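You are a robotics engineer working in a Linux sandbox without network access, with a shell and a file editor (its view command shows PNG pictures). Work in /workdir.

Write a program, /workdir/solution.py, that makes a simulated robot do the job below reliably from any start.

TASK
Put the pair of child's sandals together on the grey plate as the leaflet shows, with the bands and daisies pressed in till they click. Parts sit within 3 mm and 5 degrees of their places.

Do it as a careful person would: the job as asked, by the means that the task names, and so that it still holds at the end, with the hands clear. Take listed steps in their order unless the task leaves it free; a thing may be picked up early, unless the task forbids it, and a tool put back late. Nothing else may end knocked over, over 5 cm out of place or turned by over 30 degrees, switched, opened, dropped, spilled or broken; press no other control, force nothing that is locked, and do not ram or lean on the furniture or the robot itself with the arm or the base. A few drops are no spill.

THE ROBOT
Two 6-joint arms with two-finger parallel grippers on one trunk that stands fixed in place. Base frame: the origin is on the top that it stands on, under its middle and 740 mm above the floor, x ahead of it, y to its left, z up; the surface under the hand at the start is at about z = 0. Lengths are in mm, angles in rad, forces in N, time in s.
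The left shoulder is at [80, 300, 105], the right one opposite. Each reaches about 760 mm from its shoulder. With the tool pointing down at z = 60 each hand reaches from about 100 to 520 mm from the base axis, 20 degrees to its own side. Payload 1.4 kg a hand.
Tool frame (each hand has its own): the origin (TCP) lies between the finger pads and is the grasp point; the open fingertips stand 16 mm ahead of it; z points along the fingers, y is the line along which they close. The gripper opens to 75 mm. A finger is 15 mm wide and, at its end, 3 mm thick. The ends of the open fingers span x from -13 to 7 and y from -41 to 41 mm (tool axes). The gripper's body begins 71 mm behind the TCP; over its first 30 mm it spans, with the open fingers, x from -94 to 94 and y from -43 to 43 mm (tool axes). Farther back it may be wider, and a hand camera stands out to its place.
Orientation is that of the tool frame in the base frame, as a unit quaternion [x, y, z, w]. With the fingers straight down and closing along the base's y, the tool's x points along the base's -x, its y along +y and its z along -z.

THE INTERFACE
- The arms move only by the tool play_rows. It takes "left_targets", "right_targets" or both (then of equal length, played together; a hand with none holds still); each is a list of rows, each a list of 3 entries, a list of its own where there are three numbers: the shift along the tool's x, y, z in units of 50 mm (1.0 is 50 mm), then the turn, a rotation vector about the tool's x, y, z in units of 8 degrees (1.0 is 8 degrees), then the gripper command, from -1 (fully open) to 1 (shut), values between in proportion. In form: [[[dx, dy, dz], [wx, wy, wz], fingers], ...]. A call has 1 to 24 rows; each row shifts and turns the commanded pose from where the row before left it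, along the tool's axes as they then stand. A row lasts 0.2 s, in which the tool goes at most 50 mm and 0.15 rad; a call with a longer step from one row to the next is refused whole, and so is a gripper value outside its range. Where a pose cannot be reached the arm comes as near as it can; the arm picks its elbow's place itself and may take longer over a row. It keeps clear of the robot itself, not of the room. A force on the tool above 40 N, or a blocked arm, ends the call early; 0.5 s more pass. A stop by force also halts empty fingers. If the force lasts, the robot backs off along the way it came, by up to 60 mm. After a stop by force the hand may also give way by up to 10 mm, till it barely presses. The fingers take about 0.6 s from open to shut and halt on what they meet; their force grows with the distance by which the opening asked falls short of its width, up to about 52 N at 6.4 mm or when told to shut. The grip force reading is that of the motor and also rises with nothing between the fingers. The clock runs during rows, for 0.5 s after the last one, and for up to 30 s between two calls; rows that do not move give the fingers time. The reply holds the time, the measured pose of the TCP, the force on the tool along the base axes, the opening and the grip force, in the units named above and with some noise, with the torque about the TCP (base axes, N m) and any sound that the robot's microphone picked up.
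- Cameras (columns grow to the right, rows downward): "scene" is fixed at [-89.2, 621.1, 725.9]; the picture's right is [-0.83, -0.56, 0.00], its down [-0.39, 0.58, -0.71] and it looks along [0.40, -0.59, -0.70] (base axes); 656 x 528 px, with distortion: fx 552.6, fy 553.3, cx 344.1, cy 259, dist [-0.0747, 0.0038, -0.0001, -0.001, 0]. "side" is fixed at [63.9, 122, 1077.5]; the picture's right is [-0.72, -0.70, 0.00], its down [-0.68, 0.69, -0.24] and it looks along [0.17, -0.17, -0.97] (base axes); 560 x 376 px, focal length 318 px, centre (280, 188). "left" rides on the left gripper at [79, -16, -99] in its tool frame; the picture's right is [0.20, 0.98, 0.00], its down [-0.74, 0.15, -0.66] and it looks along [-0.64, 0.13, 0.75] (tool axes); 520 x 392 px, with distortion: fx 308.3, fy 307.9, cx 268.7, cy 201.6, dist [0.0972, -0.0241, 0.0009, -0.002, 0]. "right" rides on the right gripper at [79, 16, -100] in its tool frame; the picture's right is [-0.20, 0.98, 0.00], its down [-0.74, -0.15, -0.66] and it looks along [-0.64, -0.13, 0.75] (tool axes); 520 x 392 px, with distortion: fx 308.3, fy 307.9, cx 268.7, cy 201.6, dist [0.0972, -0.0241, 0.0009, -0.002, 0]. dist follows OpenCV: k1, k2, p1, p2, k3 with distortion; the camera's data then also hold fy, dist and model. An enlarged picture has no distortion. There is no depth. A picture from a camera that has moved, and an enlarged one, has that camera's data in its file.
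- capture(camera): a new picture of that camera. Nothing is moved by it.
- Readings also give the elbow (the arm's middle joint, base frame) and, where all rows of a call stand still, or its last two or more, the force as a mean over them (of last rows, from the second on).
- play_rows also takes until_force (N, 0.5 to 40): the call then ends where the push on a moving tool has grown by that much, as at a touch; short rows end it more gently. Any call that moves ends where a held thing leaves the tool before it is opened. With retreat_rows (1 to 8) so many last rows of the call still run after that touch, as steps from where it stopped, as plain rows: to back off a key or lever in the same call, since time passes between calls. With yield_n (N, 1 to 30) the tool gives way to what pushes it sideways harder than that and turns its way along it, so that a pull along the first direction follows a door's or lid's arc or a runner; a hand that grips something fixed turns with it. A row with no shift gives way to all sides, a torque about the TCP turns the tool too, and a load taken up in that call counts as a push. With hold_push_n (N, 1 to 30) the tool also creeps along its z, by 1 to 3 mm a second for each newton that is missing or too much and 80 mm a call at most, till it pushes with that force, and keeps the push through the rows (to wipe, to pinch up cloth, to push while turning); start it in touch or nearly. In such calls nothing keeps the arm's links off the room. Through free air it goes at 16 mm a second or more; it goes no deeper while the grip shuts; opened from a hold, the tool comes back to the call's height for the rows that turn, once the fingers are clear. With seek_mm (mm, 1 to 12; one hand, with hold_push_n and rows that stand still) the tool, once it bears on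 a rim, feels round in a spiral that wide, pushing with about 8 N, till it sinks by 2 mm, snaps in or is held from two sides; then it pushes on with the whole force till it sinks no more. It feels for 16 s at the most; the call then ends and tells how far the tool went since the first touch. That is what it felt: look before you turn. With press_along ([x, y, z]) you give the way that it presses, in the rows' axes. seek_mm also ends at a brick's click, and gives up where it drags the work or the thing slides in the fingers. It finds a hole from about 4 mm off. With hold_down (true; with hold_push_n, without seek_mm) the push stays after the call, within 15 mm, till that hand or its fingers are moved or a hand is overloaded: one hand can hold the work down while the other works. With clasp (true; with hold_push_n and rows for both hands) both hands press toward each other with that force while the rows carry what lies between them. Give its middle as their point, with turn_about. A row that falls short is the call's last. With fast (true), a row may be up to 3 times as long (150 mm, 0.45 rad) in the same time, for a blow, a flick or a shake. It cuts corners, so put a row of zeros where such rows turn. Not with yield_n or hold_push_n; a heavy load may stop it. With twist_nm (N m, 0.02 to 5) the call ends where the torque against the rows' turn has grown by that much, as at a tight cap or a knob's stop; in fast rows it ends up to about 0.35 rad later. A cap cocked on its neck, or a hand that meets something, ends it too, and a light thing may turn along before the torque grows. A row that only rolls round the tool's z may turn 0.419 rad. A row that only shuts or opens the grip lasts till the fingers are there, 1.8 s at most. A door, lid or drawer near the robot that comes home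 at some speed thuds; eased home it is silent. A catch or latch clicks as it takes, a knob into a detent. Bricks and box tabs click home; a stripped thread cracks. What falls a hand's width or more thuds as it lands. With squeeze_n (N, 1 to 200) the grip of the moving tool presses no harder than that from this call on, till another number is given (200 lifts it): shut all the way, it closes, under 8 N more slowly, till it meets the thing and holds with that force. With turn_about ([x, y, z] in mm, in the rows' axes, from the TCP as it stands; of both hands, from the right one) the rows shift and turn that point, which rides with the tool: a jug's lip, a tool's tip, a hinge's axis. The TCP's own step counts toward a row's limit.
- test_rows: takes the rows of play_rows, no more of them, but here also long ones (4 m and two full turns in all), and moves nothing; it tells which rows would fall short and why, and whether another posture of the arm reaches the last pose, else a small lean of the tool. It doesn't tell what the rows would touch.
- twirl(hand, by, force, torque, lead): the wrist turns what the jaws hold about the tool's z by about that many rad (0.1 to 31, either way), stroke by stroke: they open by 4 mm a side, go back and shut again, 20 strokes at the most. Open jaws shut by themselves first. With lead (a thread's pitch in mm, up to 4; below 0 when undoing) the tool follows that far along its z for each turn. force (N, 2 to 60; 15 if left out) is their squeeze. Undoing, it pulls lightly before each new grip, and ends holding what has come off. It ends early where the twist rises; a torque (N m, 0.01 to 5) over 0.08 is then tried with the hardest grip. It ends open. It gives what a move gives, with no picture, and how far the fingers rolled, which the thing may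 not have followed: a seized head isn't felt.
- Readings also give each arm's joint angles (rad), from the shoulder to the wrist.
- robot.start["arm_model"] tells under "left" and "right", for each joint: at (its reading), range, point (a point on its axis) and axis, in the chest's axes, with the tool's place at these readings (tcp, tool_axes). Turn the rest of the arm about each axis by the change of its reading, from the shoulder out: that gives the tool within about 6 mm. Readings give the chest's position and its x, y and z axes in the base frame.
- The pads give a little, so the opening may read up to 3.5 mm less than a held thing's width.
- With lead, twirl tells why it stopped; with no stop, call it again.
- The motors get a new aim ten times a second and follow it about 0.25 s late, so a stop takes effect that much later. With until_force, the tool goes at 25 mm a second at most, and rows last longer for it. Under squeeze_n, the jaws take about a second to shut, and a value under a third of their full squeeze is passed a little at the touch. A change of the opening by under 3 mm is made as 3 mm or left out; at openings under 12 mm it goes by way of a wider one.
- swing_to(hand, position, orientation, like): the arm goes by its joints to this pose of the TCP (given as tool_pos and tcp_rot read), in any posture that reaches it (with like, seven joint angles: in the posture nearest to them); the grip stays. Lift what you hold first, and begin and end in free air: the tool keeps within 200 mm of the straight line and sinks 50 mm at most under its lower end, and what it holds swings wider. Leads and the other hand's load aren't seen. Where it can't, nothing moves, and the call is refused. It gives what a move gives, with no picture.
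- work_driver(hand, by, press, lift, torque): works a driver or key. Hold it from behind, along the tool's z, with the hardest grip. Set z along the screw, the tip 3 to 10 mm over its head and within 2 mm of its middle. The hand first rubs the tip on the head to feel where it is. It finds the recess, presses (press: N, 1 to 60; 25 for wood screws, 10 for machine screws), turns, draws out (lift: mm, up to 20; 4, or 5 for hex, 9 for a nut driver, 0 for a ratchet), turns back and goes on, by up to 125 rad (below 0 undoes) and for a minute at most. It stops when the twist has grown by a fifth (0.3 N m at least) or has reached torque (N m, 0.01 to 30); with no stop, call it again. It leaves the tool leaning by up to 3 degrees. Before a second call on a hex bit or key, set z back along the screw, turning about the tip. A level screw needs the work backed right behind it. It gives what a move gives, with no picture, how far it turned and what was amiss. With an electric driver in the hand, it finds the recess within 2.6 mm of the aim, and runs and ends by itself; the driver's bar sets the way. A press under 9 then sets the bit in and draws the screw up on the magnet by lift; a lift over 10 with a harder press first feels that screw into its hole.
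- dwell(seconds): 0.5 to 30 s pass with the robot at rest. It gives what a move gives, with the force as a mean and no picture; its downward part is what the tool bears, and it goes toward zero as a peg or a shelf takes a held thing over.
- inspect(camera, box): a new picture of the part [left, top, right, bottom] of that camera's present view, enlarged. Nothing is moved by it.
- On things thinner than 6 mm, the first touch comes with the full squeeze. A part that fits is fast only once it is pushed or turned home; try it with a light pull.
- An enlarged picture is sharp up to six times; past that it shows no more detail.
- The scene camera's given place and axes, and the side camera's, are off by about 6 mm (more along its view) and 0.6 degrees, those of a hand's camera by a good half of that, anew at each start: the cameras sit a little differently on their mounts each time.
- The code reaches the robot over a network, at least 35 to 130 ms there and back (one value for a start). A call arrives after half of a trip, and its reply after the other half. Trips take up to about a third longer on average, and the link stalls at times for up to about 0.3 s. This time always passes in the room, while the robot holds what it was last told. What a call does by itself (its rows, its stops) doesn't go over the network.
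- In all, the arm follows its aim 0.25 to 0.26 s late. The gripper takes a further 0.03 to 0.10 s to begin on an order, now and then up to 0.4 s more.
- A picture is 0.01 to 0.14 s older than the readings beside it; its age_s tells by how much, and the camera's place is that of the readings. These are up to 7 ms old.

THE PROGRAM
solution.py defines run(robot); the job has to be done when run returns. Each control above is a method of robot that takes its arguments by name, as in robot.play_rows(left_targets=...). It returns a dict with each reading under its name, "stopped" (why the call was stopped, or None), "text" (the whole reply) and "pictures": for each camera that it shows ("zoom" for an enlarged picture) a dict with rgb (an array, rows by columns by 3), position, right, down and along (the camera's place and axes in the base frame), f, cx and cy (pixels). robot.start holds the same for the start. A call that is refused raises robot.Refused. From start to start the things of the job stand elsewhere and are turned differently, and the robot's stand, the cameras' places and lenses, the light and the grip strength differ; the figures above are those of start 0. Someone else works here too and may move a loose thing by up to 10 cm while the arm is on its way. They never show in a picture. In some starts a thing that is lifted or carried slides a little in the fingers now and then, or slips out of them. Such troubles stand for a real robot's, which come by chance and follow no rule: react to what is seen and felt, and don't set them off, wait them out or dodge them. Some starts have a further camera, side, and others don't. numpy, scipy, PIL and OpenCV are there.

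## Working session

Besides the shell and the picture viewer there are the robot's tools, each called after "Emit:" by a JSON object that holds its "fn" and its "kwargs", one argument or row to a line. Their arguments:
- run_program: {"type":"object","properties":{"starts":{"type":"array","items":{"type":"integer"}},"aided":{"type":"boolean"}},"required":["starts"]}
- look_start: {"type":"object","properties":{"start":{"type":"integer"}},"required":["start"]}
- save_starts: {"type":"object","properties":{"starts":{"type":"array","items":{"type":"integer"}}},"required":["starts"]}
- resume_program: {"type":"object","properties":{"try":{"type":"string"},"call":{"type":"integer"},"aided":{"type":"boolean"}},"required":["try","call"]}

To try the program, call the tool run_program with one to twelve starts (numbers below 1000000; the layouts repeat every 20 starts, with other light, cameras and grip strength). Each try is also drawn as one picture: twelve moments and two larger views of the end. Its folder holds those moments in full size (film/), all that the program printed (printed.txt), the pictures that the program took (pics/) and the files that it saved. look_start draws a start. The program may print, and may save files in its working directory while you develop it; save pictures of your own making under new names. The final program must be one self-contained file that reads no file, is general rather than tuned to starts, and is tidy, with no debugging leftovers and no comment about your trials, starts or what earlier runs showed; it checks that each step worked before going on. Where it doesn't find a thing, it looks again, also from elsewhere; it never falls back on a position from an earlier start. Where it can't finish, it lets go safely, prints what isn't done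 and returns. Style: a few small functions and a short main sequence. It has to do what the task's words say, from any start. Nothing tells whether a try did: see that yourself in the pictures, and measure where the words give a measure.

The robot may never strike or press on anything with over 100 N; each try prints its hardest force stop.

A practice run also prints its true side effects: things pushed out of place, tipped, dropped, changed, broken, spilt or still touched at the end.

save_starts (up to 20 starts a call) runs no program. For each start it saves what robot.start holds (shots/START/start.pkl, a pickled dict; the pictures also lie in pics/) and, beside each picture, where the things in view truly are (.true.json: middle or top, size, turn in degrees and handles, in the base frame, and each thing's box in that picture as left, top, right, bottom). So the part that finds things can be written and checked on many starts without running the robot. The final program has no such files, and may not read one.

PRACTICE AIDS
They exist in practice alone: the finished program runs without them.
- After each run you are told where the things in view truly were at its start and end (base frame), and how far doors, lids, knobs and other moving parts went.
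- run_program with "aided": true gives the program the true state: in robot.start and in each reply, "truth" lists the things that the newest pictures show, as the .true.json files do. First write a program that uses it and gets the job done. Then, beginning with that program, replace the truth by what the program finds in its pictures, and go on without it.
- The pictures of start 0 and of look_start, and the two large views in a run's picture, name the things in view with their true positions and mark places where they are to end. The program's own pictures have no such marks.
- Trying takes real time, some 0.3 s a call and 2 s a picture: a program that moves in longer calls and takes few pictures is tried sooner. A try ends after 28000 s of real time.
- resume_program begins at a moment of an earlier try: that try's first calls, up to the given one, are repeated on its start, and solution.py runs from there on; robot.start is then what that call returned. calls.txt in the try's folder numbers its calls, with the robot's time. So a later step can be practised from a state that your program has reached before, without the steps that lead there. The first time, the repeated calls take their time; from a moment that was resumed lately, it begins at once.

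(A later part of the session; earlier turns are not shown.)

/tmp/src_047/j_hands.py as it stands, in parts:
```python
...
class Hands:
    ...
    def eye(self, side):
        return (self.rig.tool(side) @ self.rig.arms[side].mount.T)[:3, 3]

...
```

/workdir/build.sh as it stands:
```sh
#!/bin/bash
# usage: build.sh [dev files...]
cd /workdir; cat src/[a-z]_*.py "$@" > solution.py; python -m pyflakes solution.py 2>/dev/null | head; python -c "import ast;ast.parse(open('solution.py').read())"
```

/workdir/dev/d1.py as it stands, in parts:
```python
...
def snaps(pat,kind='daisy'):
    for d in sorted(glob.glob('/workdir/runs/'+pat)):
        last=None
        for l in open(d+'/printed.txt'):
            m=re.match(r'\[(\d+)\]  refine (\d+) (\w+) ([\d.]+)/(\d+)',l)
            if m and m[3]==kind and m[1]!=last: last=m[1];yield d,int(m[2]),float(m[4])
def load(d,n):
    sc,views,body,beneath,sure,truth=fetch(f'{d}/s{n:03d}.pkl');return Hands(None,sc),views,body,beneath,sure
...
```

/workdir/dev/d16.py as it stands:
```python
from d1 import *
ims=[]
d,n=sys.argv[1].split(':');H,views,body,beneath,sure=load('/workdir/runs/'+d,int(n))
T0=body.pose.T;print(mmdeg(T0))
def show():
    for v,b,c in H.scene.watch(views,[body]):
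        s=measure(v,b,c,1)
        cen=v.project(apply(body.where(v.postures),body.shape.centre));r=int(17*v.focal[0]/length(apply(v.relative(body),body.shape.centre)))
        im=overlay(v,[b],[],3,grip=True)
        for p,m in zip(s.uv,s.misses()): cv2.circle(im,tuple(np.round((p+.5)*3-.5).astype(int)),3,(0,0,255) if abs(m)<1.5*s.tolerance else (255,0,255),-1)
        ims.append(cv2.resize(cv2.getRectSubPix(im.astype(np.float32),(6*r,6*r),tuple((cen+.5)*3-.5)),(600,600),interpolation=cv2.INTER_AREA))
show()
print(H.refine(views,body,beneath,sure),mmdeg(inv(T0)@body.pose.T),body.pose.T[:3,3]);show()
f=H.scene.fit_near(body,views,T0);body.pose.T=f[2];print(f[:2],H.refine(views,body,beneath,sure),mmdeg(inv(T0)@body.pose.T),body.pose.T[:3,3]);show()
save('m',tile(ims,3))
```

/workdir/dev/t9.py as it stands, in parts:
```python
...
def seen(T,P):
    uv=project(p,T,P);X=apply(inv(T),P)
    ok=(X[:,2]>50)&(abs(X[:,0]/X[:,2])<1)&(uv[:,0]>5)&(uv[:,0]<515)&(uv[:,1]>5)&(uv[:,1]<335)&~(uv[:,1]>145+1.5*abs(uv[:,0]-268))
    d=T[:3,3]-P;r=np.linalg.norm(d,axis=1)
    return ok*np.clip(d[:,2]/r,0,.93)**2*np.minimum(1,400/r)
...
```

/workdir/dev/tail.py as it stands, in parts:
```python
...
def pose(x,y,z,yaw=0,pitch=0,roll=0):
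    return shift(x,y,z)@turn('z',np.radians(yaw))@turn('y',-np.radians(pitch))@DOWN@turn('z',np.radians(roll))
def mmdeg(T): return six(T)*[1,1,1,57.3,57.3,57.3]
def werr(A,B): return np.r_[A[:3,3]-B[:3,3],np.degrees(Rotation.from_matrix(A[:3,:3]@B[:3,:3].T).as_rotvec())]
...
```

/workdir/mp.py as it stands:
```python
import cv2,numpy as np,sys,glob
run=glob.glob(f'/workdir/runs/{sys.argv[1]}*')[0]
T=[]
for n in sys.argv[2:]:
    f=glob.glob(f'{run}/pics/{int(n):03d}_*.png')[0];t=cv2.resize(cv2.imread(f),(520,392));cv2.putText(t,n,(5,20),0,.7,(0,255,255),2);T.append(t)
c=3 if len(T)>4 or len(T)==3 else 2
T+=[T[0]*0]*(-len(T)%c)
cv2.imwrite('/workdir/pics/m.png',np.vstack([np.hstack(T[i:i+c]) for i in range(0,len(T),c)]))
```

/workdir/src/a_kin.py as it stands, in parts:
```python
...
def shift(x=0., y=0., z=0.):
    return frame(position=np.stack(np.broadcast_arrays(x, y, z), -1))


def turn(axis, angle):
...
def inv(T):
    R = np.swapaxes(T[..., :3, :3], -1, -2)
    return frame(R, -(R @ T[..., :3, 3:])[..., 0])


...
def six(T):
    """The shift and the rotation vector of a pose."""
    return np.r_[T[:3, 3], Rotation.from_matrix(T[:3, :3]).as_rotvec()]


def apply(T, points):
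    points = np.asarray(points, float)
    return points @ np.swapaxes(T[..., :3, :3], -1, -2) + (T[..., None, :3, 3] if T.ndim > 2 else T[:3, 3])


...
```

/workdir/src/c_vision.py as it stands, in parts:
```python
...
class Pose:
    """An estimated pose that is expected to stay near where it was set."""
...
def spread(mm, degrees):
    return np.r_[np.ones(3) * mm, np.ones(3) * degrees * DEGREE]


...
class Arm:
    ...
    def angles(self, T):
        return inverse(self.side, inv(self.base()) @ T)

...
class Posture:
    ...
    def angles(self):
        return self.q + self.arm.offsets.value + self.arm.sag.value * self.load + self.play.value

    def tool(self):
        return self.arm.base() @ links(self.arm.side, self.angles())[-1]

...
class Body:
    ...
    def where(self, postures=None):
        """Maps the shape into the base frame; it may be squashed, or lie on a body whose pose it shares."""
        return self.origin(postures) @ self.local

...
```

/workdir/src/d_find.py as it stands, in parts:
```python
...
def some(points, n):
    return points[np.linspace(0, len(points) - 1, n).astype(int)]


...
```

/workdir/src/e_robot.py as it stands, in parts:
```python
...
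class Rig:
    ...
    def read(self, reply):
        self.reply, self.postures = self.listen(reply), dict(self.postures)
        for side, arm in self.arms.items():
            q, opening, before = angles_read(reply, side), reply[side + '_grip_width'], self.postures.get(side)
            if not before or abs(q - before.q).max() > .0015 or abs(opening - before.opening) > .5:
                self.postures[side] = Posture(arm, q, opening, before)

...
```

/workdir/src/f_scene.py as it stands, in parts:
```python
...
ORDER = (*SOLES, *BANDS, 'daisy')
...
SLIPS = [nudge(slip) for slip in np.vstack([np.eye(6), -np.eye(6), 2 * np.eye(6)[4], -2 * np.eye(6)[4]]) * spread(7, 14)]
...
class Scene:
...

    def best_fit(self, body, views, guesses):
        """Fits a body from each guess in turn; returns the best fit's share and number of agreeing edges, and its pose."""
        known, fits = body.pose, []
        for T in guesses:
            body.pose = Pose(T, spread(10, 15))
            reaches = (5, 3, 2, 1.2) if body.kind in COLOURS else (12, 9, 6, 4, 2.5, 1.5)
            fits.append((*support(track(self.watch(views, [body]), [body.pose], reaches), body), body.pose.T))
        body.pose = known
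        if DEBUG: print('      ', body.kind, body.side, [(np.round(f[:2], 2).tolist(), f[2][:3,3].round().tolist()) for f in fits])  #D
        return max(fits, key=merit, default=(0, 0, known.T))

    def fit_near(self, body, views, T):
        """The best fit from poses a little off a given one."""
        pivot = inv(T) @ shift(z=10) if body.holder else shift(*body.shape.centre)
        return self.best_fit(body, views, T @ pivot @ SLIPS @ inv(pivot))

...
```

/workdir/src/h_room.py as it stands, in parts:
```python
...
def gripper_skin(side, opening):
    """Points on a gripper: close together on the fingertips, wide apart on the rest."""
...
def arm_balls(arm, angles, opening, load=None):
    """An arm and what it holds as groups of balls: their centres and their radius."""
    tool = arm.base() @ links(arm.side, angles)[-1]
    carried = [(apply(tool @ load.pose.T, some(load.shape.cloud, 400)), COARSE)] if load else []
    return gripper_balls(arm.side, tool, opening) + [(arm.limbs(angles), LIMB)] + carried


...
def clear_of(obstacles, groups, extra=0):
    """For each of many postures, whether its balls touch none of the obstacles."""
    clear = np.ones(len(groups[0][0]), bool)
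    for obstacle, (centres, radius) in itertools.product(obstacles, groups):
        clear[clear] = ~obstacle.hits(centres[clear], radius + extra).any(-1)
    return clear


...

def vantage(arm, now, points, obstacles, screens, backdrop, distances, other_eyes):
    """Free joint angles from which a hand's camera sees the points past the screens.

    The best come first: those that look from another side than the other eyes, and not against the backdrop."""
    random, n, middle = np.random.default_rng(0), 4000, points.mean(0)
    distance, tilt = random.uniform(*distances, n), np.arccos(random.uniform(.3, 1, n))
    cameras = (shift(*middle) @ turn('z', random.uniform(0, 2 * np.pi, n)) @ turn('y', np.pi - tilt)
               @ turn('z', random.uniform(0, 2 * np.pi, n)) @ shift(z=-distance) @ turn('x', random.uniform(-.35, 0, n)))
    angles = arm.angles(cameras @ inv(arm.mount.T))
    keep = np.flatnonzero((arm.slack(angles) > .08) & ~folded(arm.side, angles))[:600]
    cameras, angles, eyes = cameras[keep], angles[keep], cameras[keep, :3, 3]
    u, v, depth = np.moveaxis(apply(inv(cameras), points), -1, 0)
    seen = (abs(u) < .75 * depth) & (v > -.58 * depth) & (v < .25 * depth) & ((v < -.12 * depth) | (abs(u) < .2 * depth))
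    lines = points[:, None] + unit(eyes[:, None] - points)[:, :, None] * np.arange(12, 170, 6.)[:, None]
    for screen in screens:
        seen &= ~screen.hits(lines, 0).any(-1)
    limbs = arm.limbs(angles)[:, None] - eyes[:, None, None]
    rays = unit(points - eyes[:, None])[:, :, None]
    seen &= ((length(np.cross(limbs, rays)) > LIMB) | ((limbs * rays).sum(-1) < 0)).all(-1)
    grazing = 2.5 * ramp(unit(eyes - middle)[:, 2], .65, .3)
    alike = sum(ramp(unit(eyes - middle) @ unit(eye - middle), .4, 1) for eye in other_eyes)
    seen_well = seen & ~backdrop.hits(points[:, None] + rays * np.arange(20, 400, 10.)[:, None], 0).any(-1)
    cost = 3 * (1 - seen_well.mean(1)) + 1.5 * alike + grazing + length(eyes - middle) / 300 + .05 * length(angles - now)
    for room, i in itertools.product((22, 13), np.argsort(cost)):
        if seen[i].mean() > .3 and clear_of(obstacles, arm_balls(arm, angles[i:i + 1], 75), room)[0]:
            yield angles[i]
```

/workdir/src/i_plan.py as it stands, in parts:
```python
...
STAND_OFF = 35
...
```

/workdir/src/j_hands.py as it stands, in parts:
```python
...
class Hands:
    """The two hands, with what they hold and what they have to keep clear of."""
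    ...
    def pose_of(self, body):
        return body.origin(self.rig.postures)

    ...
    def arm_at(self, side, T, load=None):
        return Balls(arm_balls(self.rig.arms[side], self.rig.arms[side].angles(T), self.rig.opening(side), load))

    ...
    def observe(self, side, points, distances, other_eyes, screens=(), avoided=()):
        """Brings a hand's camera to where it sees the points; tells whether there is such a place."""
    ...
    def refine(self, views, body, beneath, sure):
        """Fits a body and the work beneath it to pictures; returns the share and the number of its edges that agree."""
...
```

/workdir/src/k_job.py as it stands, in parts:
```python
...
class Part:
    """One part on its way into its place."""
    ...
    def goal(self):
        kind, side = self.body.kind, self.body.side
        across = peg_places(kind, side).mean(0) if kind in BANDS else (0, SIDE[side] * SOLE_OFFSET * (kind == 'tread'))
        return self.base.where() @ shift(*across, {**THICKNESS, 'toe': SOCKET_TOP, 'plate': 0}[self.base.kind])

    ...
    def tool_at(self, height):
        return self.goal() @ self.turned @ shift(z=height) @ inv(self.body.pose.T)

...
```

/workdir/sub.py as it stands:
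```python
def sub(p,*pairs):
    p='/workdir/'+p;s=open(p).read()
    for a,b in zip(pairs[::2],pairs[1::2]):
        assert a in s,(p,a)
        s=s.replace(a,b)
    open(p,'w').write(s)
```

```bash
cd /workdir; cat > dev/d18.py <<'E'
from d1 import *
H,views,body,beneath,sure=load('/workdir/runs/047_start55',167)
class R(Rig):
    def __init__(s,P): s.postures=P;s.arms={h:p.arm for h,p in P.items()};s.reply={h+'_grip_width':p.opening for h,p in P.items()}
rig=H.rig=R(views[0].postures)
p=Part(H,'daisy','left');side='left';entry=6
T=H.pose_of(body);p.turned=turn('z',np.round(six(inv(p.goal())@T)[5]/(np.pi/3))*np.pi/3)
print(mmdeg(rig.tool('left')),rig.tool('left')[:3,:3].round(2),H.eye('left'))
points = apply(p.goal() @ p.turned @ shift(z=entry), some(body.shape.cloud, 60))
low, *later = [H.arm_at(side, T) for T in (p.tool_at(entry), p.tool_at(0), p.tool_at(0) @ shift(z=-STAND_OFF))]
src=open('/workdir/src/h_room.py').read();src=src[src.index('def vantage'):].replace("    for room, i in","    print(len(keep),np.sort(seen.mean(1))[::-1][:400:20].round(2));print([(round(seen[i].mean(),2),(eyes[i]-middle).round().tolist(),[int(clear_of([o],arm_balls(arm,angles[i:i+1],75),13)[0]) for o in obstacles]) for i in np.argsort(-seen.mean(1))[:6]])\n    for room, i in")
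exec(src,vars(lib))
lib.dbg_way=nop
Hands.try_travel=lambda s,side,a,o:(print('try',a),False)[1]
H.observe('right',points,(165+.6*body.shape.radius,320),[H.eye(side)],[low],later)
E
cd dev; python d18.py
```

```text
[381.49 157.67 101.51 -18.85 128.92  14.88] [[-0.62 -0.32  0.71]
 [-0.15  0.94  0.29]
 [-0.77  0.08 -0.64]] [265.63  98.72 101.32]
404 [0.47 0.17 0.08 0.05 0.   0.   0.   0.   0.   0.   0.   0.   0.   0.   0.   0.   0.   0.   0.   0.  ]
[(np.float64(0.47), [-189.0, -55.0, 70.0], [1, 0, 0, 0, 0]), (np.float64(0.47), [-200.0, -63.0, 74.0], [0, 0, 0, 0, 0]), (np.float64(0.43), [-229.0, -59.0, 78.0], [0, 0, 0, 0, 0]), (np.float64(0.42), [-228.0, -64.0, 84.0], [0, 0, 0, 0, 0]), (np.float64(0.42), [-244.0, -68.0, 94.0], [1, 0, 0, 0, 0]), (np.float64(0.4), [-233.0, -78.0, 100.0], [1, 0, 0, 0, 0])]
358 [0.45 0.13 0.07 0.02 0.   0.   0.   0.   0.   0.   0.   0.   0.   0.   0.   0.   0.   0.  ]
[(np.float64(0.45), [-250.0, -78.0, 93.0], [1, 0, 0, 0, 0]), (np.float64(0.45), [-236.0, -69.0, 87.0], [1, 0, 0, 0, 0]), (np.float64(0.43), [-286.0, -74.0, 98.0], [1, 0, 0, 0, 0]), (np.float64(0.42), [-285.0, -80.0, 105.0], [1, 0, 0, 0, 0]), (np.float64(0.4), [-305.0, -85.0, 117.0], [0, 1, 1, 1, 0]), (np.float64(0.4), [-286.0, -64.0, 101.0], [1, 0, 0, 0, 0])]
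274 [0.43 0.12 0.05 0.   0.   0.   0.   0.   0.   0.   0.   0.   0.   0.  ]
[(np.float64(0.43), [-302.0, -88.0, 112.0], [0, 0, 0, 0, 0]), (np.float64(0.43), [-320.0, -100.0, 119.0], [0, 0, 0, 0, 0]), (np.float64(0.42), [-367.0, -94.0, 125.0], [0, 1, 1, 1, 1]), (np.float64(0.4), [-365.0, -102.0, 134.0], [0, 1, 1, 1, 1]), (np.float64(0.38), [-366.0, -81.0, 129.0], [0, 1, 1, 1, 1]), (np.float64(0.38), [-384.0, -106.0, 163.0], [0, 1, 1, 1, 0])]
```

```bash
cd /workdir; python - <<'E'
from sub import sub
sub('src/f_scene.py','''    def best_fit(self, body, views, guesses):
''','''    def best_fit(self, body, views, guesses, expected=None):
''','''            body.pose = Pose(T, spread(10, 15))
''','''            body.pose = Pose(T, spread(10, 15)) if expected is None else Pose(expected, spread(4, 15))
            body.pose.T = T
''','T @ pivot @ SLIPS @ inv(pivot))','T @ pivot @ SLIPS @ inv(pivot), T)')
E
cd dev; python d16.py 047_start55:165
cat > d19.py <<'E'
from d1 import *
for pat in sys.argv[1:]:
  for kind in ORDER:
    for d,n,sh in snaps(pat,kind):
      if sh<.62 and d[-2:]!='70':
        try: H,views,body,beneath,sure=load(d,n)
        except Exception as e: continue
        T0=body.pose.T;s=H.refine(views,body,beneath,sure)
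        if s[0]>=.7 or kind=='cork' and not body.holder: continue
        pivot = inv(T0) @ shift(z=10) if body.holder else shift(*body.shape.centre)
        a=H.scene.best_fit(body,views,T0@pivot@SLIPS@inv(pivot));b=H.scene.fit_near(body,views,T0)
        if max(a[0],b[0])>max(s[0]+.1,.6): print(d[-11:],n,kind,len(views),np.round(s,2),np.round(a[:2],2),np.round(b[:2],2),werr(a[2],T0).round(),werr(b[2],T0).round(),flush=True)
E
(timeout 560 python d19.py '047_*' > /tmp/a.txt 2>&1 &  timeout 560 python d19.py '044_*' > /tmp/b.txt 2>&1; wait); cat /tmp/a.txt /tmp/b.txt
```

```text
[   2.12    0.     13.12   35.16 -131.22  -14.56]
(np.float64(0.5346534653465347), np.float64(51.0)) [-0.78 -1.38  1.01 -7.41  3.12 -0.1 ] [ 2.37 -0.8  11.44]
(np.float64(0.7922077922077922), np.float64(58.0)) (np.float64(0.6477272727272727), np.float64(54.0)) [ 2.78  1.41  1.75 -1.71 -3.39 -8.33] [-1.32 -0.17 14.08]
047_start55 3 tread 1 [ 0.54 38.  ] [ 0.87 85.  ] [ 0.86 83.  ] [-1.  1.  8.  0. 11. -2.] [-1.  1.  7.  1. 12. -2.]
047_start55 72 instep 1 [ 0.48 67.  ] [  0.88 119.  ] [  0.9 122. ] [-3. -1. -1. -1.  1.  2.] [-3. -1. -1. -1.  1.  2.]
047_start55 95 instep 2 [ 0.6 58. ] [ 0.7 70. ] [ 0.7 71. ] [ 1. -3.  2. -3. -6.  3.] [-0. -3. -1. -3. -6.  2.]
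047_start65 69 instep 1 [ 0.23 21.  ] [  0.92 119.  ] [  0.92 119.  ] [ 5.  1.  7. -3. -1. -5.] [ 5.  1.  7. -3. -1. -5.]
047_start69 125 toe 1 [0.18 8.  ] [ 0.92 80.  ] [ 0.91 77.  ] [  5.   3.   8.  -9.   1. -14.] [  6.   2.   7.  -9.   2. -14.]
047_start55 167 daisy 1 [ 0.54 19.  ] [ 0.78 28.  ] [ 0.76 19.  ] [-5. -2.  4.  1.  6. -1.] [-3. -3.  0. -1. -3.  1.]
047_start55 168 daisy 1 [ 0.6 21. ] [ 0.72 23.  ] [ 0.61 22.  ] [-7. -2.  6.  0. -0. -2.] [-2. -3.  0. -1. -8.  3.]
047_start55 169 daisy 1 [ 0.55 20.  ] [ 0.66 24.  ] [ 0.66 24.  ] [-5. -2.  4. 14.  8.  2.] [-3. -3.  1.  2.  4. -0.]
044_start48 11 tread 1 [ 0.48 32.  ] [ 0.93 80.  ] [ 0.93 79.  ] [ 2. -1. 10.  1. 14.  1.] [ 3. -1. 10.  1. 14.  1.]
044_start50 15 tread 2 [ 0.32 65.  ] [  0.83 176.  ] [  0.83 174.  ] [ 0. -1.  4.  0.  4.  1.] [ 0. -1.  4.  0.  4.  1.]
044_start48 91 middle 2 [  0.53 101.  ] [  0.92 183.  ] [  0.92 182.  ] [ 3.  0.  7.  0. -1.  0.] [ 3.  0.  7.  0. -1.  0.]
044_start43 109 toe 1 [ 0.43 31.  ] [ 0.94 58.  ] [ 0.92 56.  ] [-3. -6.  5. 20. -3. -7.] [-2. -6.  4. 20. -3. -7.]
044_start42 146 daisy 2 [  0.6 156. ] [  0.97 250.  ] [  0.97 250.  ] [ 0. -0.  0.  0.  0. 22.] [ 0. -0.  0.  0.  0. 22.]
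044_start47 152 daisy 1 [ 0.38 46.  ] [  0.97 103.  ] [  0.97 103.  ] [ -6.  -3.  -1.  22. -12.  13.] [ -6.  -3.  -1.  22. -12.  13.]
044_start51 160 daisy 1 [ 0.59 41.  ] [ 0.81 61.  ] [ 0.81 59.  ] [  2.   1.  -1. -19.   2.  11.] [  2.   1.  -1. -19.   2.  11.]
```

```bash
cd /workdir; cat > dev/d20.py <<'E'
from d1 import *
for n in (144,145,147):
    H,views,body,beneath,sure=load('/workdir/runs/047_start55',n)
    P=views[0].postures['right'];T=P.tool();print(n,T[:3,3].round(1),T[:3,:3].round(2).T.tolist(),P.q.round(2),P.opening)
    tips,rest=[apply(T,p) for p in gripper_skin('right',int(P.opening+.9))]
    for k,b in H.scene.bodies.items():
        tr=cKDTree(apply(b.where(),b.shape.cloud));a,c=tr.query(tips)[0],tr.query(rest)[0]
        if min(a.min(),c.min())<20: print('   ',k,a.min().round(1),c.min().round(1),apply(inv(T),rest[c.argmin()]).round())
E
cd dev; python d20.py; cd ..; python mp.py 047_start55 846 849 870 873
```

```text
144 [ 450.4 -176.9   54.9] [[-0.04, -0.92, -0.38], [-1.0, 0.03, 0.03], [-0.02, 0.38, -0.92]] [ 0.24  0.56  1.37  1.16  1.14 -1.31] 20.9
    ('toe', 'right') 13.4 43.2 [  8. -11. -14.]
145 [ 450.8 -164.7   38.8] [[-0.03, -0.92, -0.39], [-1.0, 0.02, 0.02], [-0.01, 0.39, -0.92]] [ 0.27  0.56  1.43  1.07  1.13 -1.29] 20.9
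    ('board', 'right') 14.1 28.0 [  8. -18. -14.]
    ('toe', 'right') 1.2 26.3 [  8. -11. -14.]
147 [ 451.4 -163.4   40.2] [[-0.04, -0.92, -0.39], [-1.0, 0.03, 0.02], [-0.01, 0.39, -0.92]] [ 0.27  0.56  1.42  1.08  1.13 -1.28] 21.0
    ('board', 'right') 14.0 29.0 [  8. -18. -14.]
    ('toe', 'right') 1.9 27.0 [  8. -11. -14.]Traceback (most recent call last):
  File "/workdir/mp.py", line 5, in <module>
    f=glob.glob(f'{run}/pics/{int(n):03d}_*.png')[0];t=cv2.resize(cv2.imread(f),(520,392));cv2.putText(t,n,(5,20),0,.7,(0,255,255),2);T.append(t)
      ~~~~~~~~~~~~~~~~~~~~~~~~~~~~~~~~~~~~~~~~~~~^^^
IndexError: list index out of range
```

View /workdir/pics/m.png

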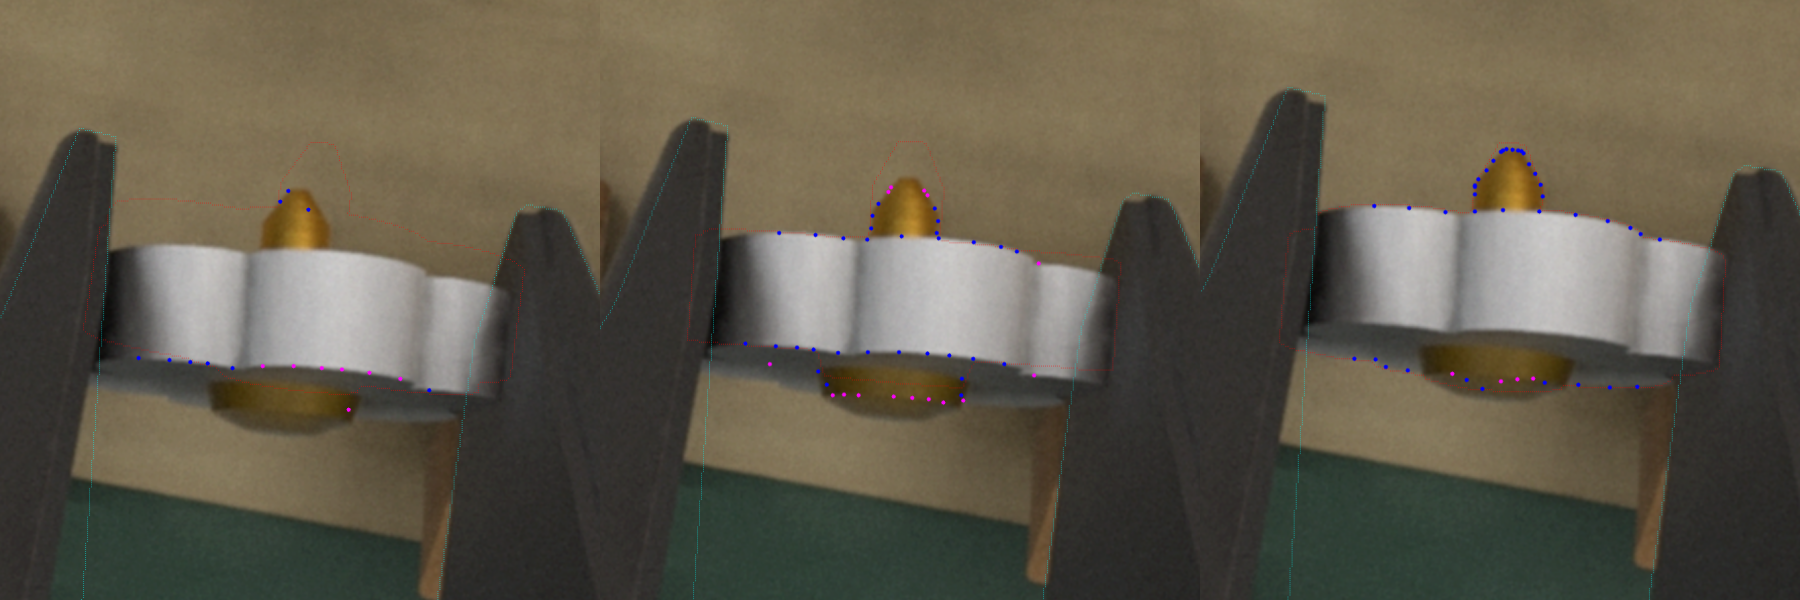

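```bash
cd /workdir; echo '{}' > dev/cfg.json; ./build.sh dev/tail.py dev/devrun.py; cd dev; timeout 500 python fake.py 10 2>&1 | tail -3; df -h /workdir | tail -1
```

```text
10 56 679 | trl L4 >1 | trr R15 DOWN R0 >1 | col L0 >3 | cor R0 >2 | fol L0 >1 | for R0 >3 | inl Lp6 R39! >35 Pr11 | inr Rp29 L43 >30 Pr13 | mil L15e0.73 >15 Pr11 | mir R17 >19 Pr13 | tol L22 >29 Pr13 | tor R15 >13 Pr13 | dal L16 >15 Pr13 | dar R7 >46 Pr13
/dev/vda        252G   19G   63G  23% /
```

Emit:
{"fn": "run_program", "kwargs": {
  "starts": [60,61,62,63,64,67,68,71,72,73,75,90]
}}

```text
start 60: the program ran to its end; ended at 1170 s after 975 calls; force stops 0; side effects: none; picture: runs/049_start60/film.png
truly, at the start (base frame, mm): sandal assembly plate middle [310.0, -40.0, 8.0], turned -90.0 degrees; left sandal tread middle [277.0, 95.0, 25.0], turned 23.0 degrees; left cork platform middle [301.0, 240.0, 23.0], turned 5.0 degrees; left footbed middle [293.0, 340.0, 19.0], turned 5.0 degrees; right sandal tread middle [285.0, -170.0, 29.0], turned 142.0 degrees; right cork platform middle [303.0, -322.0, 23.0], turned 0.0 degrees; right footbed middle [303.0, -422.0, 19.0], turned 0.0 degrees; instep band middle [553.0, 379.0, 8.0], turned -93.0 degrees; middle band middle [487.0, 151.0, 32.0], turned 5.0 degrees; left toe band middle [585.0, 272.0, 8.0], turned 119.0 degrees; daisy stud middle [434.0, 274.0, 15.0], turned -36.0 degrees; instep band middle [485.0, -379.0, 19.0], turned -74.0 degrees; middle band middle [481.0, -218.0, 32.0], turned 0.0 degrees; right toe band middle [563.0, -312.0, 8.0], turned 92.0 degrees; daisy stud middle [439.0, -245.0, 15.0], turned -131.0 degrees; right sandal parts board middle [345.0, -323.0, 11.0], turned -90.0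 degrees
truly, at the end (base frame, mm): sandal assembly plate middle [310.0, -40.0, 8.0], turned -90.0 degrees; left sandal tread middle [309.0, 11.0, 21.0], turned 0.0 degrees; left cork platform middle [309.0, 11.0, 21.0], turned 1.0 degrees; left footbed middle [310.0, 11.0, 31.0], turned 1.0 degrees; right sandal tread middle [309.0, -90.0, 21.0], turned -1.0 degrees; right cork platform middle [308.0, -90.0, 21.0], turned -1.0 degrees; right footbed middle [308.0, -90.0, 31.0], turned -1.0 degrees; instep band middle [303.0, 14.0, 51.0], turned -179.0 degrees; middle band middle [343.0, 11.0, 43.0], turned 1.0 degrees; left toe band middle [382.0, 9.0, 42.0], turned -179.0 degrees; daisy stud middle [382.0, 9.0, 64.0], turned -29.0 degrees; middle band middle [342.0, -91.0, 43.0], turned 180.0 degrees; right toe band middle [381.0, -89.0, 42.0], turned -1.0 degrees; daisy stud middle [381.0, -89.0, 64.0], turned 88.0 degrees; duster middle [264.0, 505.0, 19.0], its own corners [[333.0, 550.0, 1.0], [312.0, 476.0, 18.0], [174.0, 454.0, 1.0], [177.0, 536.0, 11.0]], 24% lying open; right sandal parts board middle [345.0, -323.0, 11.0], turned -90.0 degrees
  refine 156 daisy 0.95/233 [0.0, -0.3, 0.5, -0.4, 0.4, -0.8] | footbed 0.92/44 [0.0, -0.2, 0.4, 0.0, 0.0, -0.1] | instep 0.50/0  | middle 0.98/119  | toe 0.97/164 
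[957]    miss [-0.3  0.2  0.8 -0.3  0.1 -1. ] 0.3
[964]  refine 157 daisy 0.95/122 [0.1, -0.4, -0.0, 0.3, -0.1, 0.2] | footbed 0.94/41 [-0.2, -0.8, -0.2, -0.0, 0.1, 0.1] | instep 0.50/0  | middle 0.91/81  | toe 0.93/39 
[967]  refine 158 daisy 0.95/114 [0.2, -0.2, 0.0, 0.0, -0.0, -0.0] | footbed 0.94/41 [0.3, -0.2, 0.1, -0.1, 0.0, -0.1] | instep 0.50/0  | middle 0.88/76  | toe 0.93/37 
[969] over [-0.66 -0.67 -0.81 -0.16  0.06  0.26] [-5.0, -3.2, -0.9]
[970] HEARD snap
[970] press right [0.31 0.21 1.  ] 0.0 20 stopped in row 14 snap [-0.08 -0.32 -2.75  0.53 -1.45  0.28] [-3.5, -3.4, 1.0]
[973]  refine 159 daisy 0.95/122 [0.9, -2.1, -1.6, 0.0, 0.3, -0.2] | footbed 0.94/42 [0.9, -1.3, -0.5, 0.0, 0.1, -0.4] | instep 0.50/0  | middle 0.87/76  | toe 0.89/39 
[973]    miss [ 0.   0.1  0.1  0.2  0.  -0.7] 0.1
Both sandals are put together.
.                                                                                                                                                                                                                                                                                                                                                                                                                                                                                                                                                                                                                                                                                                                                                                                                                                                                                                                                                                                                                                                                                                                                                                                                                                                                                                                                                                                                                                                                                                          
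clicks 8 troubles 1 errors 0 heard []

start 61: the program ran to its end; ended at 1028 s after 914 calls; force stops 0; side effects: none; picture: runs/049_start61/film.png
truly, at the start (base frame, mm): sandal assembly plate middle [287.0, 30.0, 8.0], turned -86.0 degrees; left sandal tread middle [273.0, 207.0, 29.0], turned 0.0 degrees; left cork platform middle [273.0, 307.0, 23.0], turned 0.0 degrees; left footbed middle [273.0, 407.0, 19.0], turned 0.0 degrees; right sandal tread middle [273.0, -157.0, 29.0], turned 0.0 degrees; right cork platform middle [273.0, -257.0, 23.0], turned 0.0 degrees; right footbed middle [273.0, -357.0, 19.0], turned 0.0 degrees; instep band middle [457.0, 396.0, 19.0], turned -76.0 degrees; middle band middle [451.0, 203.0, 32.0], turned 0.0 degrees; left toe band middle [515.0, 290.0, 8.0], turned 169.0 degrees; daisy stud middle [423.0, 291.0, 15.0], turned 108.0 degrees; instep band middle [440.0, -454.0, 8.0], turned 74.0 degrees; middle band middle [451.0, -153.0, 32.0], turned 0.0 degrees; right toe band middle [451.0, -263.0, 31.0], turned 0.0 degrees; daisy stud middle [408.0, -157.0, 15.0], turned 69.0 degrees; left sandal parts board middle [315.0, 308.0, 11.0], turned -90.0 degrees
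truly, at the end (base frame, mm): sandal assembly plate middle [287.0, 30.0, 8.0], turned -86.0 degrees; left sandal tread middle [282.0, 81.0, 21.0], turned 5.0 degrees; left cork platform middle [282.0, 81.0, 21.0], turned 5.0 degrees; left footbed middle [282.0, 81.0, 31.0], turned 5.0 degrees; right sandal tread middle [290.0, -19.0, 21.0], turned 4.0 degrees; right cork platform middle [290.0, -19.0, 21.0], turned 4.0 degrees; right footbed middle [290.0, -20.0, 31.0], turned 4.0 degrees; instep band middle [275.0, 84.0, 51.0], turned 5.0 degrees; middle band middle [315.0, 84.0, 43.0], turned -175.0 degrees; left toe band middle [354.0, 85.0, 42.0], turned -175.0 degrees; daisy stud middle [354.0, 85.0, 64.0], turned 95.0 degrees; instep band middle [284.0, -23.0, 51.0], turned 4.0 degrees; middle band middle [324.0, -17.0, 43.0], turned 4.0 degrees; right toe band middle [362.0, -12.0, 42.0], turned 4.0 degrees; daisy stud middle [362.0, -12.0, 64.0], turned 94.0 degrees; left sandal parts board middle [315.0, 308.0, 11.0], turned -90.0 degrees
1
[896]  refine 146 daisy 0.94/240 [-0.2, 0.1, 0.3, -0.3, 0.1, -0.0] | footbed 0.88/20 [-0.4, -0.0, 0.4, 0.0, 0.1, 0.0] | instep 0.88/42  | middle 0.87/129  | toe 0.95/176 
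[896]    miss [ 0.   0.2  1.  -0.2 -0.   0.1] 0.2
[903]  refine 147 daisy 0.97/120 [0.4, 0.2, 0.2, 0.1, 0.3, 0.2] | footbed 0.93/39 [0.1, -0.2, 0.4, -0.1, 0.3, 0.1] | instep 0.50/0  | middle 0.91/82  | toe 0.93/39 
[906]  refine 148 daisy 0.96/119 [-0.1, 0.2, -0.0, 0.0, 0.0, 0.1] | footbed 0.93/37 [-0.1, 0.3, -0.0, -0.1, 0.1, -0.0] | instep 0.50/0  | middle 0.91/79  | toe 0.93/36 
[908] over [-1.06  0.04  0.27 -0.08  0.04 -0.12] [5.3, 3.7, 1.1]
[909] HEARD snap
[909] press right [0.26 0.22 1.  ] 0.0 20 stopped in row 19 snap [-1.1  -1.08 -2.93  1.17 -1.12  0.08] [-3.7, -3.4, 1.8]
[912]  refine 149 daisy 0.94/116 [0.4, -0.6, -1.4, 0.0, 0.1, 0.1] | footbed 0.93/38 [0.5, -0.6, -0.2, -0.0, 0.1, -0.1] | instep 0.50/0  | middle 0.91/81  | toe 0.93/37 
[912]    miss [-0.1 -0.1  0.2  0.1  0.2  0.5] 0.1
Both sandals are put together.
.                                                                                                                                                                                                                                                                                                                                                                                                                                                                                                                                                                                                                                                                                                                                                                                                                                                                                                                                                                                                                                                                                                                                                                                                                                                                                                                                                                                                                                                                                                          
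clicks 8 troubles 0 errors 0 heard []

start 62: the program ran to its end; ended at 1168 s after 968 calls; force stops 0; side effects: none; picture: runs/049_start62/film.png
truly, at the start (base frame, mm): sandal assembly plate middle [252.0, 9.0, 8.0], turned -89.0 degrees; left sandal tread middle [255.0, 208.0, 29.0], turned -3.0 degrees; left cork platform middle [260.0, 308.0, 23.0], turned -3.0 degrees; left footbed middle [265.0, 408.0, 19.0], turned -3.0 degrees; right sandal tread middle [316.0, -103.0, 28.0], turned 7.0 degrees; right cork platform middle [273.0, -257.0, 23.0], turned 0.0 degrees; right footbed middle [273.0, -357.0, 19.0], turned 0.0 degrees; instep band middle [452.0, 440.0, 14.0], turned -135.0 degrees; middle band middle [494.0, 277.0, 8.0], turned -147.0 degrees; left toe band middle [438.0, 305.0, 31.0], turned -3.0 degrees; daisy stud middle [419.0, 392.0, 15.0], turned 42.0 degrees; instep band middle [503.0, -331.0, 9.0], turned -171.0 degrees; middle band middle [494.0, -439.0, 8.0], turned -53.0 degrees; right toe band middle [451.0, -263.0, 31.0], turned 0.0 degrees; daisy stud middle [409.0, -235.0, 15.0], turned 159.0 degrees; left sandal parts board middle [302.0, 307.0, 11.0], turned -93.0 degrees
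truly, at the end (base frame, mm): sandal assembly plate middle [252.0, 9.0, 8.0], turned -89.0 degrees; left sandal tread middle [251.0, 59.0, 21.0], turned 1.0 degrees; left cork platform middle [250.0, 60.0, 21.0], turned 1.0 degrees; left footbed middle [251.0, 59.0, 31.0], turned 1.0 degrees; right sandal tread middle [253.0, -41.0, 21.0], turned 0.0 degrees; right cork platform middle [253.0, -41.0, 21.0], turned 0.0 degrees; right footbed middle [253.0, -41.0, 31.0], turned 0.0 degrees; instep band middle [244.0, 63.0, 51.0], turned -179.0 degrees; middle band middle [284.0, 61.0, 43.0], turned -179.0 degrees; left toe band middle [323.0, 59.0, 42.0], turned -179.0 degrees; daisy stud middle [323.0, 59.0, 64.0], turned 88.0 degrees; instep band middle [247.0, -44.0, 51.0], turned 0.0 degrees; middle band middle [287.0, -41.0, 43.0], turned -179.0 degrees; right toe band middle [326.0, -38.0, 42.0], turned -180.0 degrees; daisy stud middle [326.0, -38.0, 64.0], turned 30.0 degrees; left sandal parts board middle [302.0, 308.0, 11.0], turned -93.0 degrees
50]  refine 156 daisy 0.90/243 [0.4, 0.0, 0.8, -1.9, -0.2, 0.1] | footbed 0.73/13 [0.0, 0.1, 0.6, -0.1, 0.0, 0.1] | instep 0.82/11  | middle 0.95/190  | toe 0.97/153 
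[950]    miss [-0.2  0.1  0.9  0.2 -0.4 -0.3] 0.2
[957]  refine 157 daisy 0.88/112 [0.0, -0.7, -0.2, 0.8, 0.4, -0.2] | footbed 0.75/30 [-0.1, -1.2, -0.1, -0.1, 0.1, -0.1] | instep 0.50/0  | middle 0.93/82  | toe 0.93/36 
[960]  refine 158 daisy 0.89/113 [0.1, -0.3, -0.1, 0.1, 0.0, 0.1] | footbed 0.69/28 [0.2, 0.0, -0.2, -0.1, 0.1, -0.1] | instep 0.50/0  | middle 0.97/83  | toe 0.93/37 
[962] over [-0.13  0.08 -0.39  0.1   0.12  0.04] [-0.3, 0.0, 1.5]
[963] HEARD snap
[963] press right [0.29 0.27 1.  ] 0.0 20 stopped in row 14 snap [-1.1   0.26 -1.94  0.81 -0.95  0.12] [-3.2, -3.2, 4.1]
[966]  refine 159 daisy 0.90/111 [0.2, -0.4, -0.7, 0.1, -0.1, -0.1] | footbed 0.55/21 [0.3, -0.2, 0.2, -0.2, 0.1, 0.1] | instep 0.50/0  | middle 0.97/85  | toe 0.93/36 
[966]    miss [ 0.2  0.1  0.  -0.6  0.8 -0.5] 0.1
Both sandals are put together.
.                                                                                                                                                                                                                                                                                                                                                                                                                                                                                                                                                                                                                                                                                                                                                                                                                                                                                                                                                                                                                                                                                                                                                                                                                                                                                                                                                                                                                                                                                                          
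clicks 8 troubles 0 errors 0 heard []

start 63: the program ran to its end; ended at 1275 s after 1153 calls; force stops 0; side effects: none; picture: runs/049_start63/film.png
truly, at the start (base frame, mm): sandal assembly plate middle [311.0, 77.0, 8.0], turned -87.0 degrees; left sandal tread middle [235.0, 227.0, 25.0], turned -17.0 degrees; left cork platform middle [323.0, 357.0, 23.0], turned 0.0 degrees; left footbed middle [323.0, 457.0, 19.0], turned 0.0 degrees; right sandal tread middle [282.0, -75.0, 27.0], turned 18.0 degrees; right cork platform middle [321.0, -207.0, 23.0], turned 0.0 degrees; right footbed middle [321.0, -307.0, 19.0], turned 0.0 degrees; instep band middle [533.0, 436.0, 13.0], turned -152.0 degrees; middle band middle [501.0, 253.0, 32.0], turned 0.0 degrees; left toe band middle [507.0, 352.0, 20.0], turned -77.0 degrees; daisy stud middle [450.0, 308.0, 21.0], turned -90.0 degrees; instep band middle [520.0, -395.0, 8.0], turned 123.0 degrees; middle band middle [499.0, -102.0, 32.0], turned 0.0 degrees; right toe band middle [499.0, -212.0, 31.0], turned 0.0 degrees; daisy stud middle [455.0, -248.0, 15.0], turned 154.0 degrees; left sandal parts board middle [365.0, 358.0, 11.0], turned -90.0 degrees
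truly, at the end (base frame, mm): sandal assembly plate middle [311.0, 77.0, 8.0], turned -87.0 degrees; left sandal tread middle [307.0, 128.0, 21.0], turned 3.0 degrees; left cork platform middle [307.0, 128.0, 21.0], turned 4.0 degrees; left footbed middle [307.0, 127.0, 31.0], turned 3.0 degrees; right sandal tread middle [313.0, 29.0, 21.0], turned 2.0 degrees; right cork platform middle [313.0, 28.0, 21.0], turned 2.0 degrees; right footbed middle [313.0, 29.0, 31.0], turned 2.0 degrees; instep band middle [301.0, 131.0, 51.0], turned -177.0 degrees; middle band middle [341.0, 130.0, 43.0], turned -177.0 degrees; left toe band middle [380.0, 130.0, 42.0], turned -176.0 degrees; daisy stud middle [380.0, 130.0, 64.0], turned 34.0 degrees; instep band middle [307.0, 24.0, 51.0], turned 3.0 degrees; middle band middle [347.0, 29.0, 43.0], turned 2.0 degrees; right toe band middle [385.0, 33.0, 42.0], turned -178.0 degrees; daisy stud middle [385.0, 33.0, 64.0], turned -148.0 degrees; left sandal parts board middle [365.0, 358.0, 11.0], turned -90.0 degrees
 183 daisy 0.95/251 [-0.0, 0.1, 0.3, -0.7, 0.2, -0.2] | footbed 0.41/22 [0.1, 0.2, 0.4, 0.2, -0.0, 0.0] | instep 0.87/42  | middle 0.94/119  | toe 0.91/173 
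[1134]    miss [-0.1  0.4  1.1 -0.2 -0.2 -0.1] 0.4
[1142]  refine 184 daisy 0.90/112 [0.7, -0.0, -0.1, -0.3, -0.0, -0.2] | footbed 0.60/23 [0.7, 0.5, 0.5, -0.0, -0.0, 0.1] | instep 0.50/0  | middle 0.96/90  | toe 0.92/45 
[1145]  refine 185 daisy 0.88/108 [0.3, 0.7, -0.7, -0.1, 0.0, 0.0] | footbed 0.52/19 [-0.0, 0.6, -0.3, 0.0, 0.1, 0.3] | instep 0.50/0  | middle 0.96/88  | toe 0.93/39 
[1147] over [-0.23  0.75  1.56  0.   -0.04 -0.01] [-0.9, 0.6, 1.8]
[1148] HEARD snap
[1148] press left [ 0.23 -0.18  1.  ] 0.0 20 stopped in row 15 snap [-2.14  0.82 -1.98 -0.96 -1.44 -0.16] [-2.9, 1.1, 4.0]
[1151]  refine 186 daisy 0.89/111 [-0.3, -0.6, -0.9, -0.2, 0.1, 0.1] | footbed 0.46/16 [-0.2, -0.8, 0.1, -0.0, -0.0, -0.1] | instep 0.50/0  | middle 0.97/92  | toe 0.91/46 
[1151]    miss [-0.2 -0.4 -0.8 -0.8 -0.1 -0.6] 0.5
Both sandals are put together.
.                                                                                                                                                                                                                                                                                                                                                                                                                                                                                                                                                                                                                                                                                                                                                                                                                                                                                                                                                                                                                                                                                                                                                                                                                                                                                                                                                                                                                                                                                                          
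clicks 8 troubles 0 errors 0 heard []

start 64: the program ran to its end; ended at 1045 s after 913 calls; force stops 0; side effects: none; picture: runs/049_start64/film.png
truly, at the start (base frame, mm): sandal assembly plate middle [280.0, -25.0, 8.0], turned -90.0 degrees; left sandal tread middle [205.0, 102.0, 25.0], turned 149.0 degrees; left cork platform middle [273.0, 251.0, 23.0], turned 0.0 degrees; left footbed middle [274.0, 351.0, 19.0], turned 0.0 degrees; right sandal tread middle [304.0, -161.0, 26.0], turned 173.0 degrees; right cork platform middle [273.0, -307.0, 23.0], turned 0.0 degrees; right footbed middle [273.0, -407.0, 19.0], turned 0.0 degrees; instep band middle [480.0, 411.0, 8.0], turned 42.0 degrees; middle band middle [451.0, 145.0, 32.0], turned 0.0 degrees; left toe band middle [451.0, 255.0, 31.0], turned 0.0 degrees; daisy stud middle [388.0, 167.0, 15.0], turned 93.0 degrees; instep band middle [451.0, -418.0, 40.0], turned 0.0 degrees; middle band middle [451.0, -203.0, 32.0], turned 0.0 degrees; right toe band middle [412.0, -328.0, 16.0], turned -64.0 degrees; daisy stud middle [409.0, -443.0, 15.0], turned -144.0 degrees; right sandal parts board middle [315.0, -308.0, 11.0], turned -90.0 degrees
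truly, at the end (base frame, mm): sandal assembly plate middle [280.0, -25.0, 8.0], turned -90.0 degrees; left sandal tread middle [279.0, 24.0, 21.0], turned 0.0 degrees; left cork platform middle [279.0, 23.0, 21.0], turned 0.0 degrees; left footbed middle [279.0, 23.0, 31.0], turned 0.0 degrees; right sandal tread middle [280.0, -76.0, 21.0], turned 0.0 degrees; right cork platform middle [279.0, -76.0, 21.0], turned -1.0 degrees; right footbed middle [279.0, -76.0, 31.0], turned -1.0 degrees; instep band middle [273.0, 27.0, 51.0], turned 180.0 degrees; middle band middle [312.0, 23.0, 43.0], turned 0.0 degrees; left toe band middle [351.0, 21.0, 42.0], turned 0.0 degrees; daisy stud middle [351.0, 21.0, 64.0], turned 151.0 degrees; instep band middle [273.0, -80.0, 51.0], turned 0.0 degrees; middle band middle [313.0, -77.0, 43.0], turned 180.0 degrees; right toe band middle [352.0, -75.0, 42.0], turned 0.0 degrees; daisy stud middle [352.0, -75.0, 64.0], turned 91.0 degrees; duster middle [214.0, 505.0, 19.0], its own corners [[283.0, 550.0, 1.0], [262.0, 476.0, 18.0], [124.0, 454.0, 1.0], [127.0, 536.0, 11.0]], 24% lying open
5]  refine 150 daisy 0.90/237 [-0.1, 0.0, 1.7, -1.8, -0.8, 1.5] | footbed 0.75/15 [-0.2, -0.2, 1.1, -0.1, -0.0, 0.0] | instep 0.83/12  | middle 0.92/186  | toe 0.95/149 
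[895]    miss [ 0.  -0.2  0.9  0.2  0.4  1.3] 0.2
[902]  refine 151 daisy 0.94/116 [0.3, -1.0, -0.3, 0.6, 0.3, -0.1] | footbed 0.94/42 [0.4, -1.0, 0.3, -0.0, 0.2, -0.2] | instep 0.50/0  | middle 0.90/80  | toe 0.93/36 
[905]  refine 152 daisy 0.92/110 [-0.6, 0.3, 0.5, 0.1, -0.2, 0.0] | footbed 0.93/37 [-0.7, 0.1, 0.3, -0.1, 0.1, 0.1] | instep 0.50/0  | middle 0.89/79  | toe 0.93/34 
[907] over [ 0.67 -1.1   0.28 -0.02 -0.03 -0.19] [0.6, 0.8, 1.2]
[908] HEARD snap
[908] press right [0.34 0.24 1.  ] 0.0 20 stopped in row 15 snap [-0.08 -1.88 -2.28  0.98 -1.24 -0.3 ] [-3.6, -2.4, 2.2]
[911]  refine 153 daisy 0.94/117 [-0.4, -0.5, -1.1, -0.2, 0.2, 0.3] | footbed 0.93/38 [-0.5, -0.3, -0.3, 0.0, 0.0, 0.2] | instep 0.50/0  | middle 0.89/78  | toe 0.93/36 
[911]    miss [-0.   0.1  0.  -0.1 -0.2  1.4] 0.1
Both sandals are put together.
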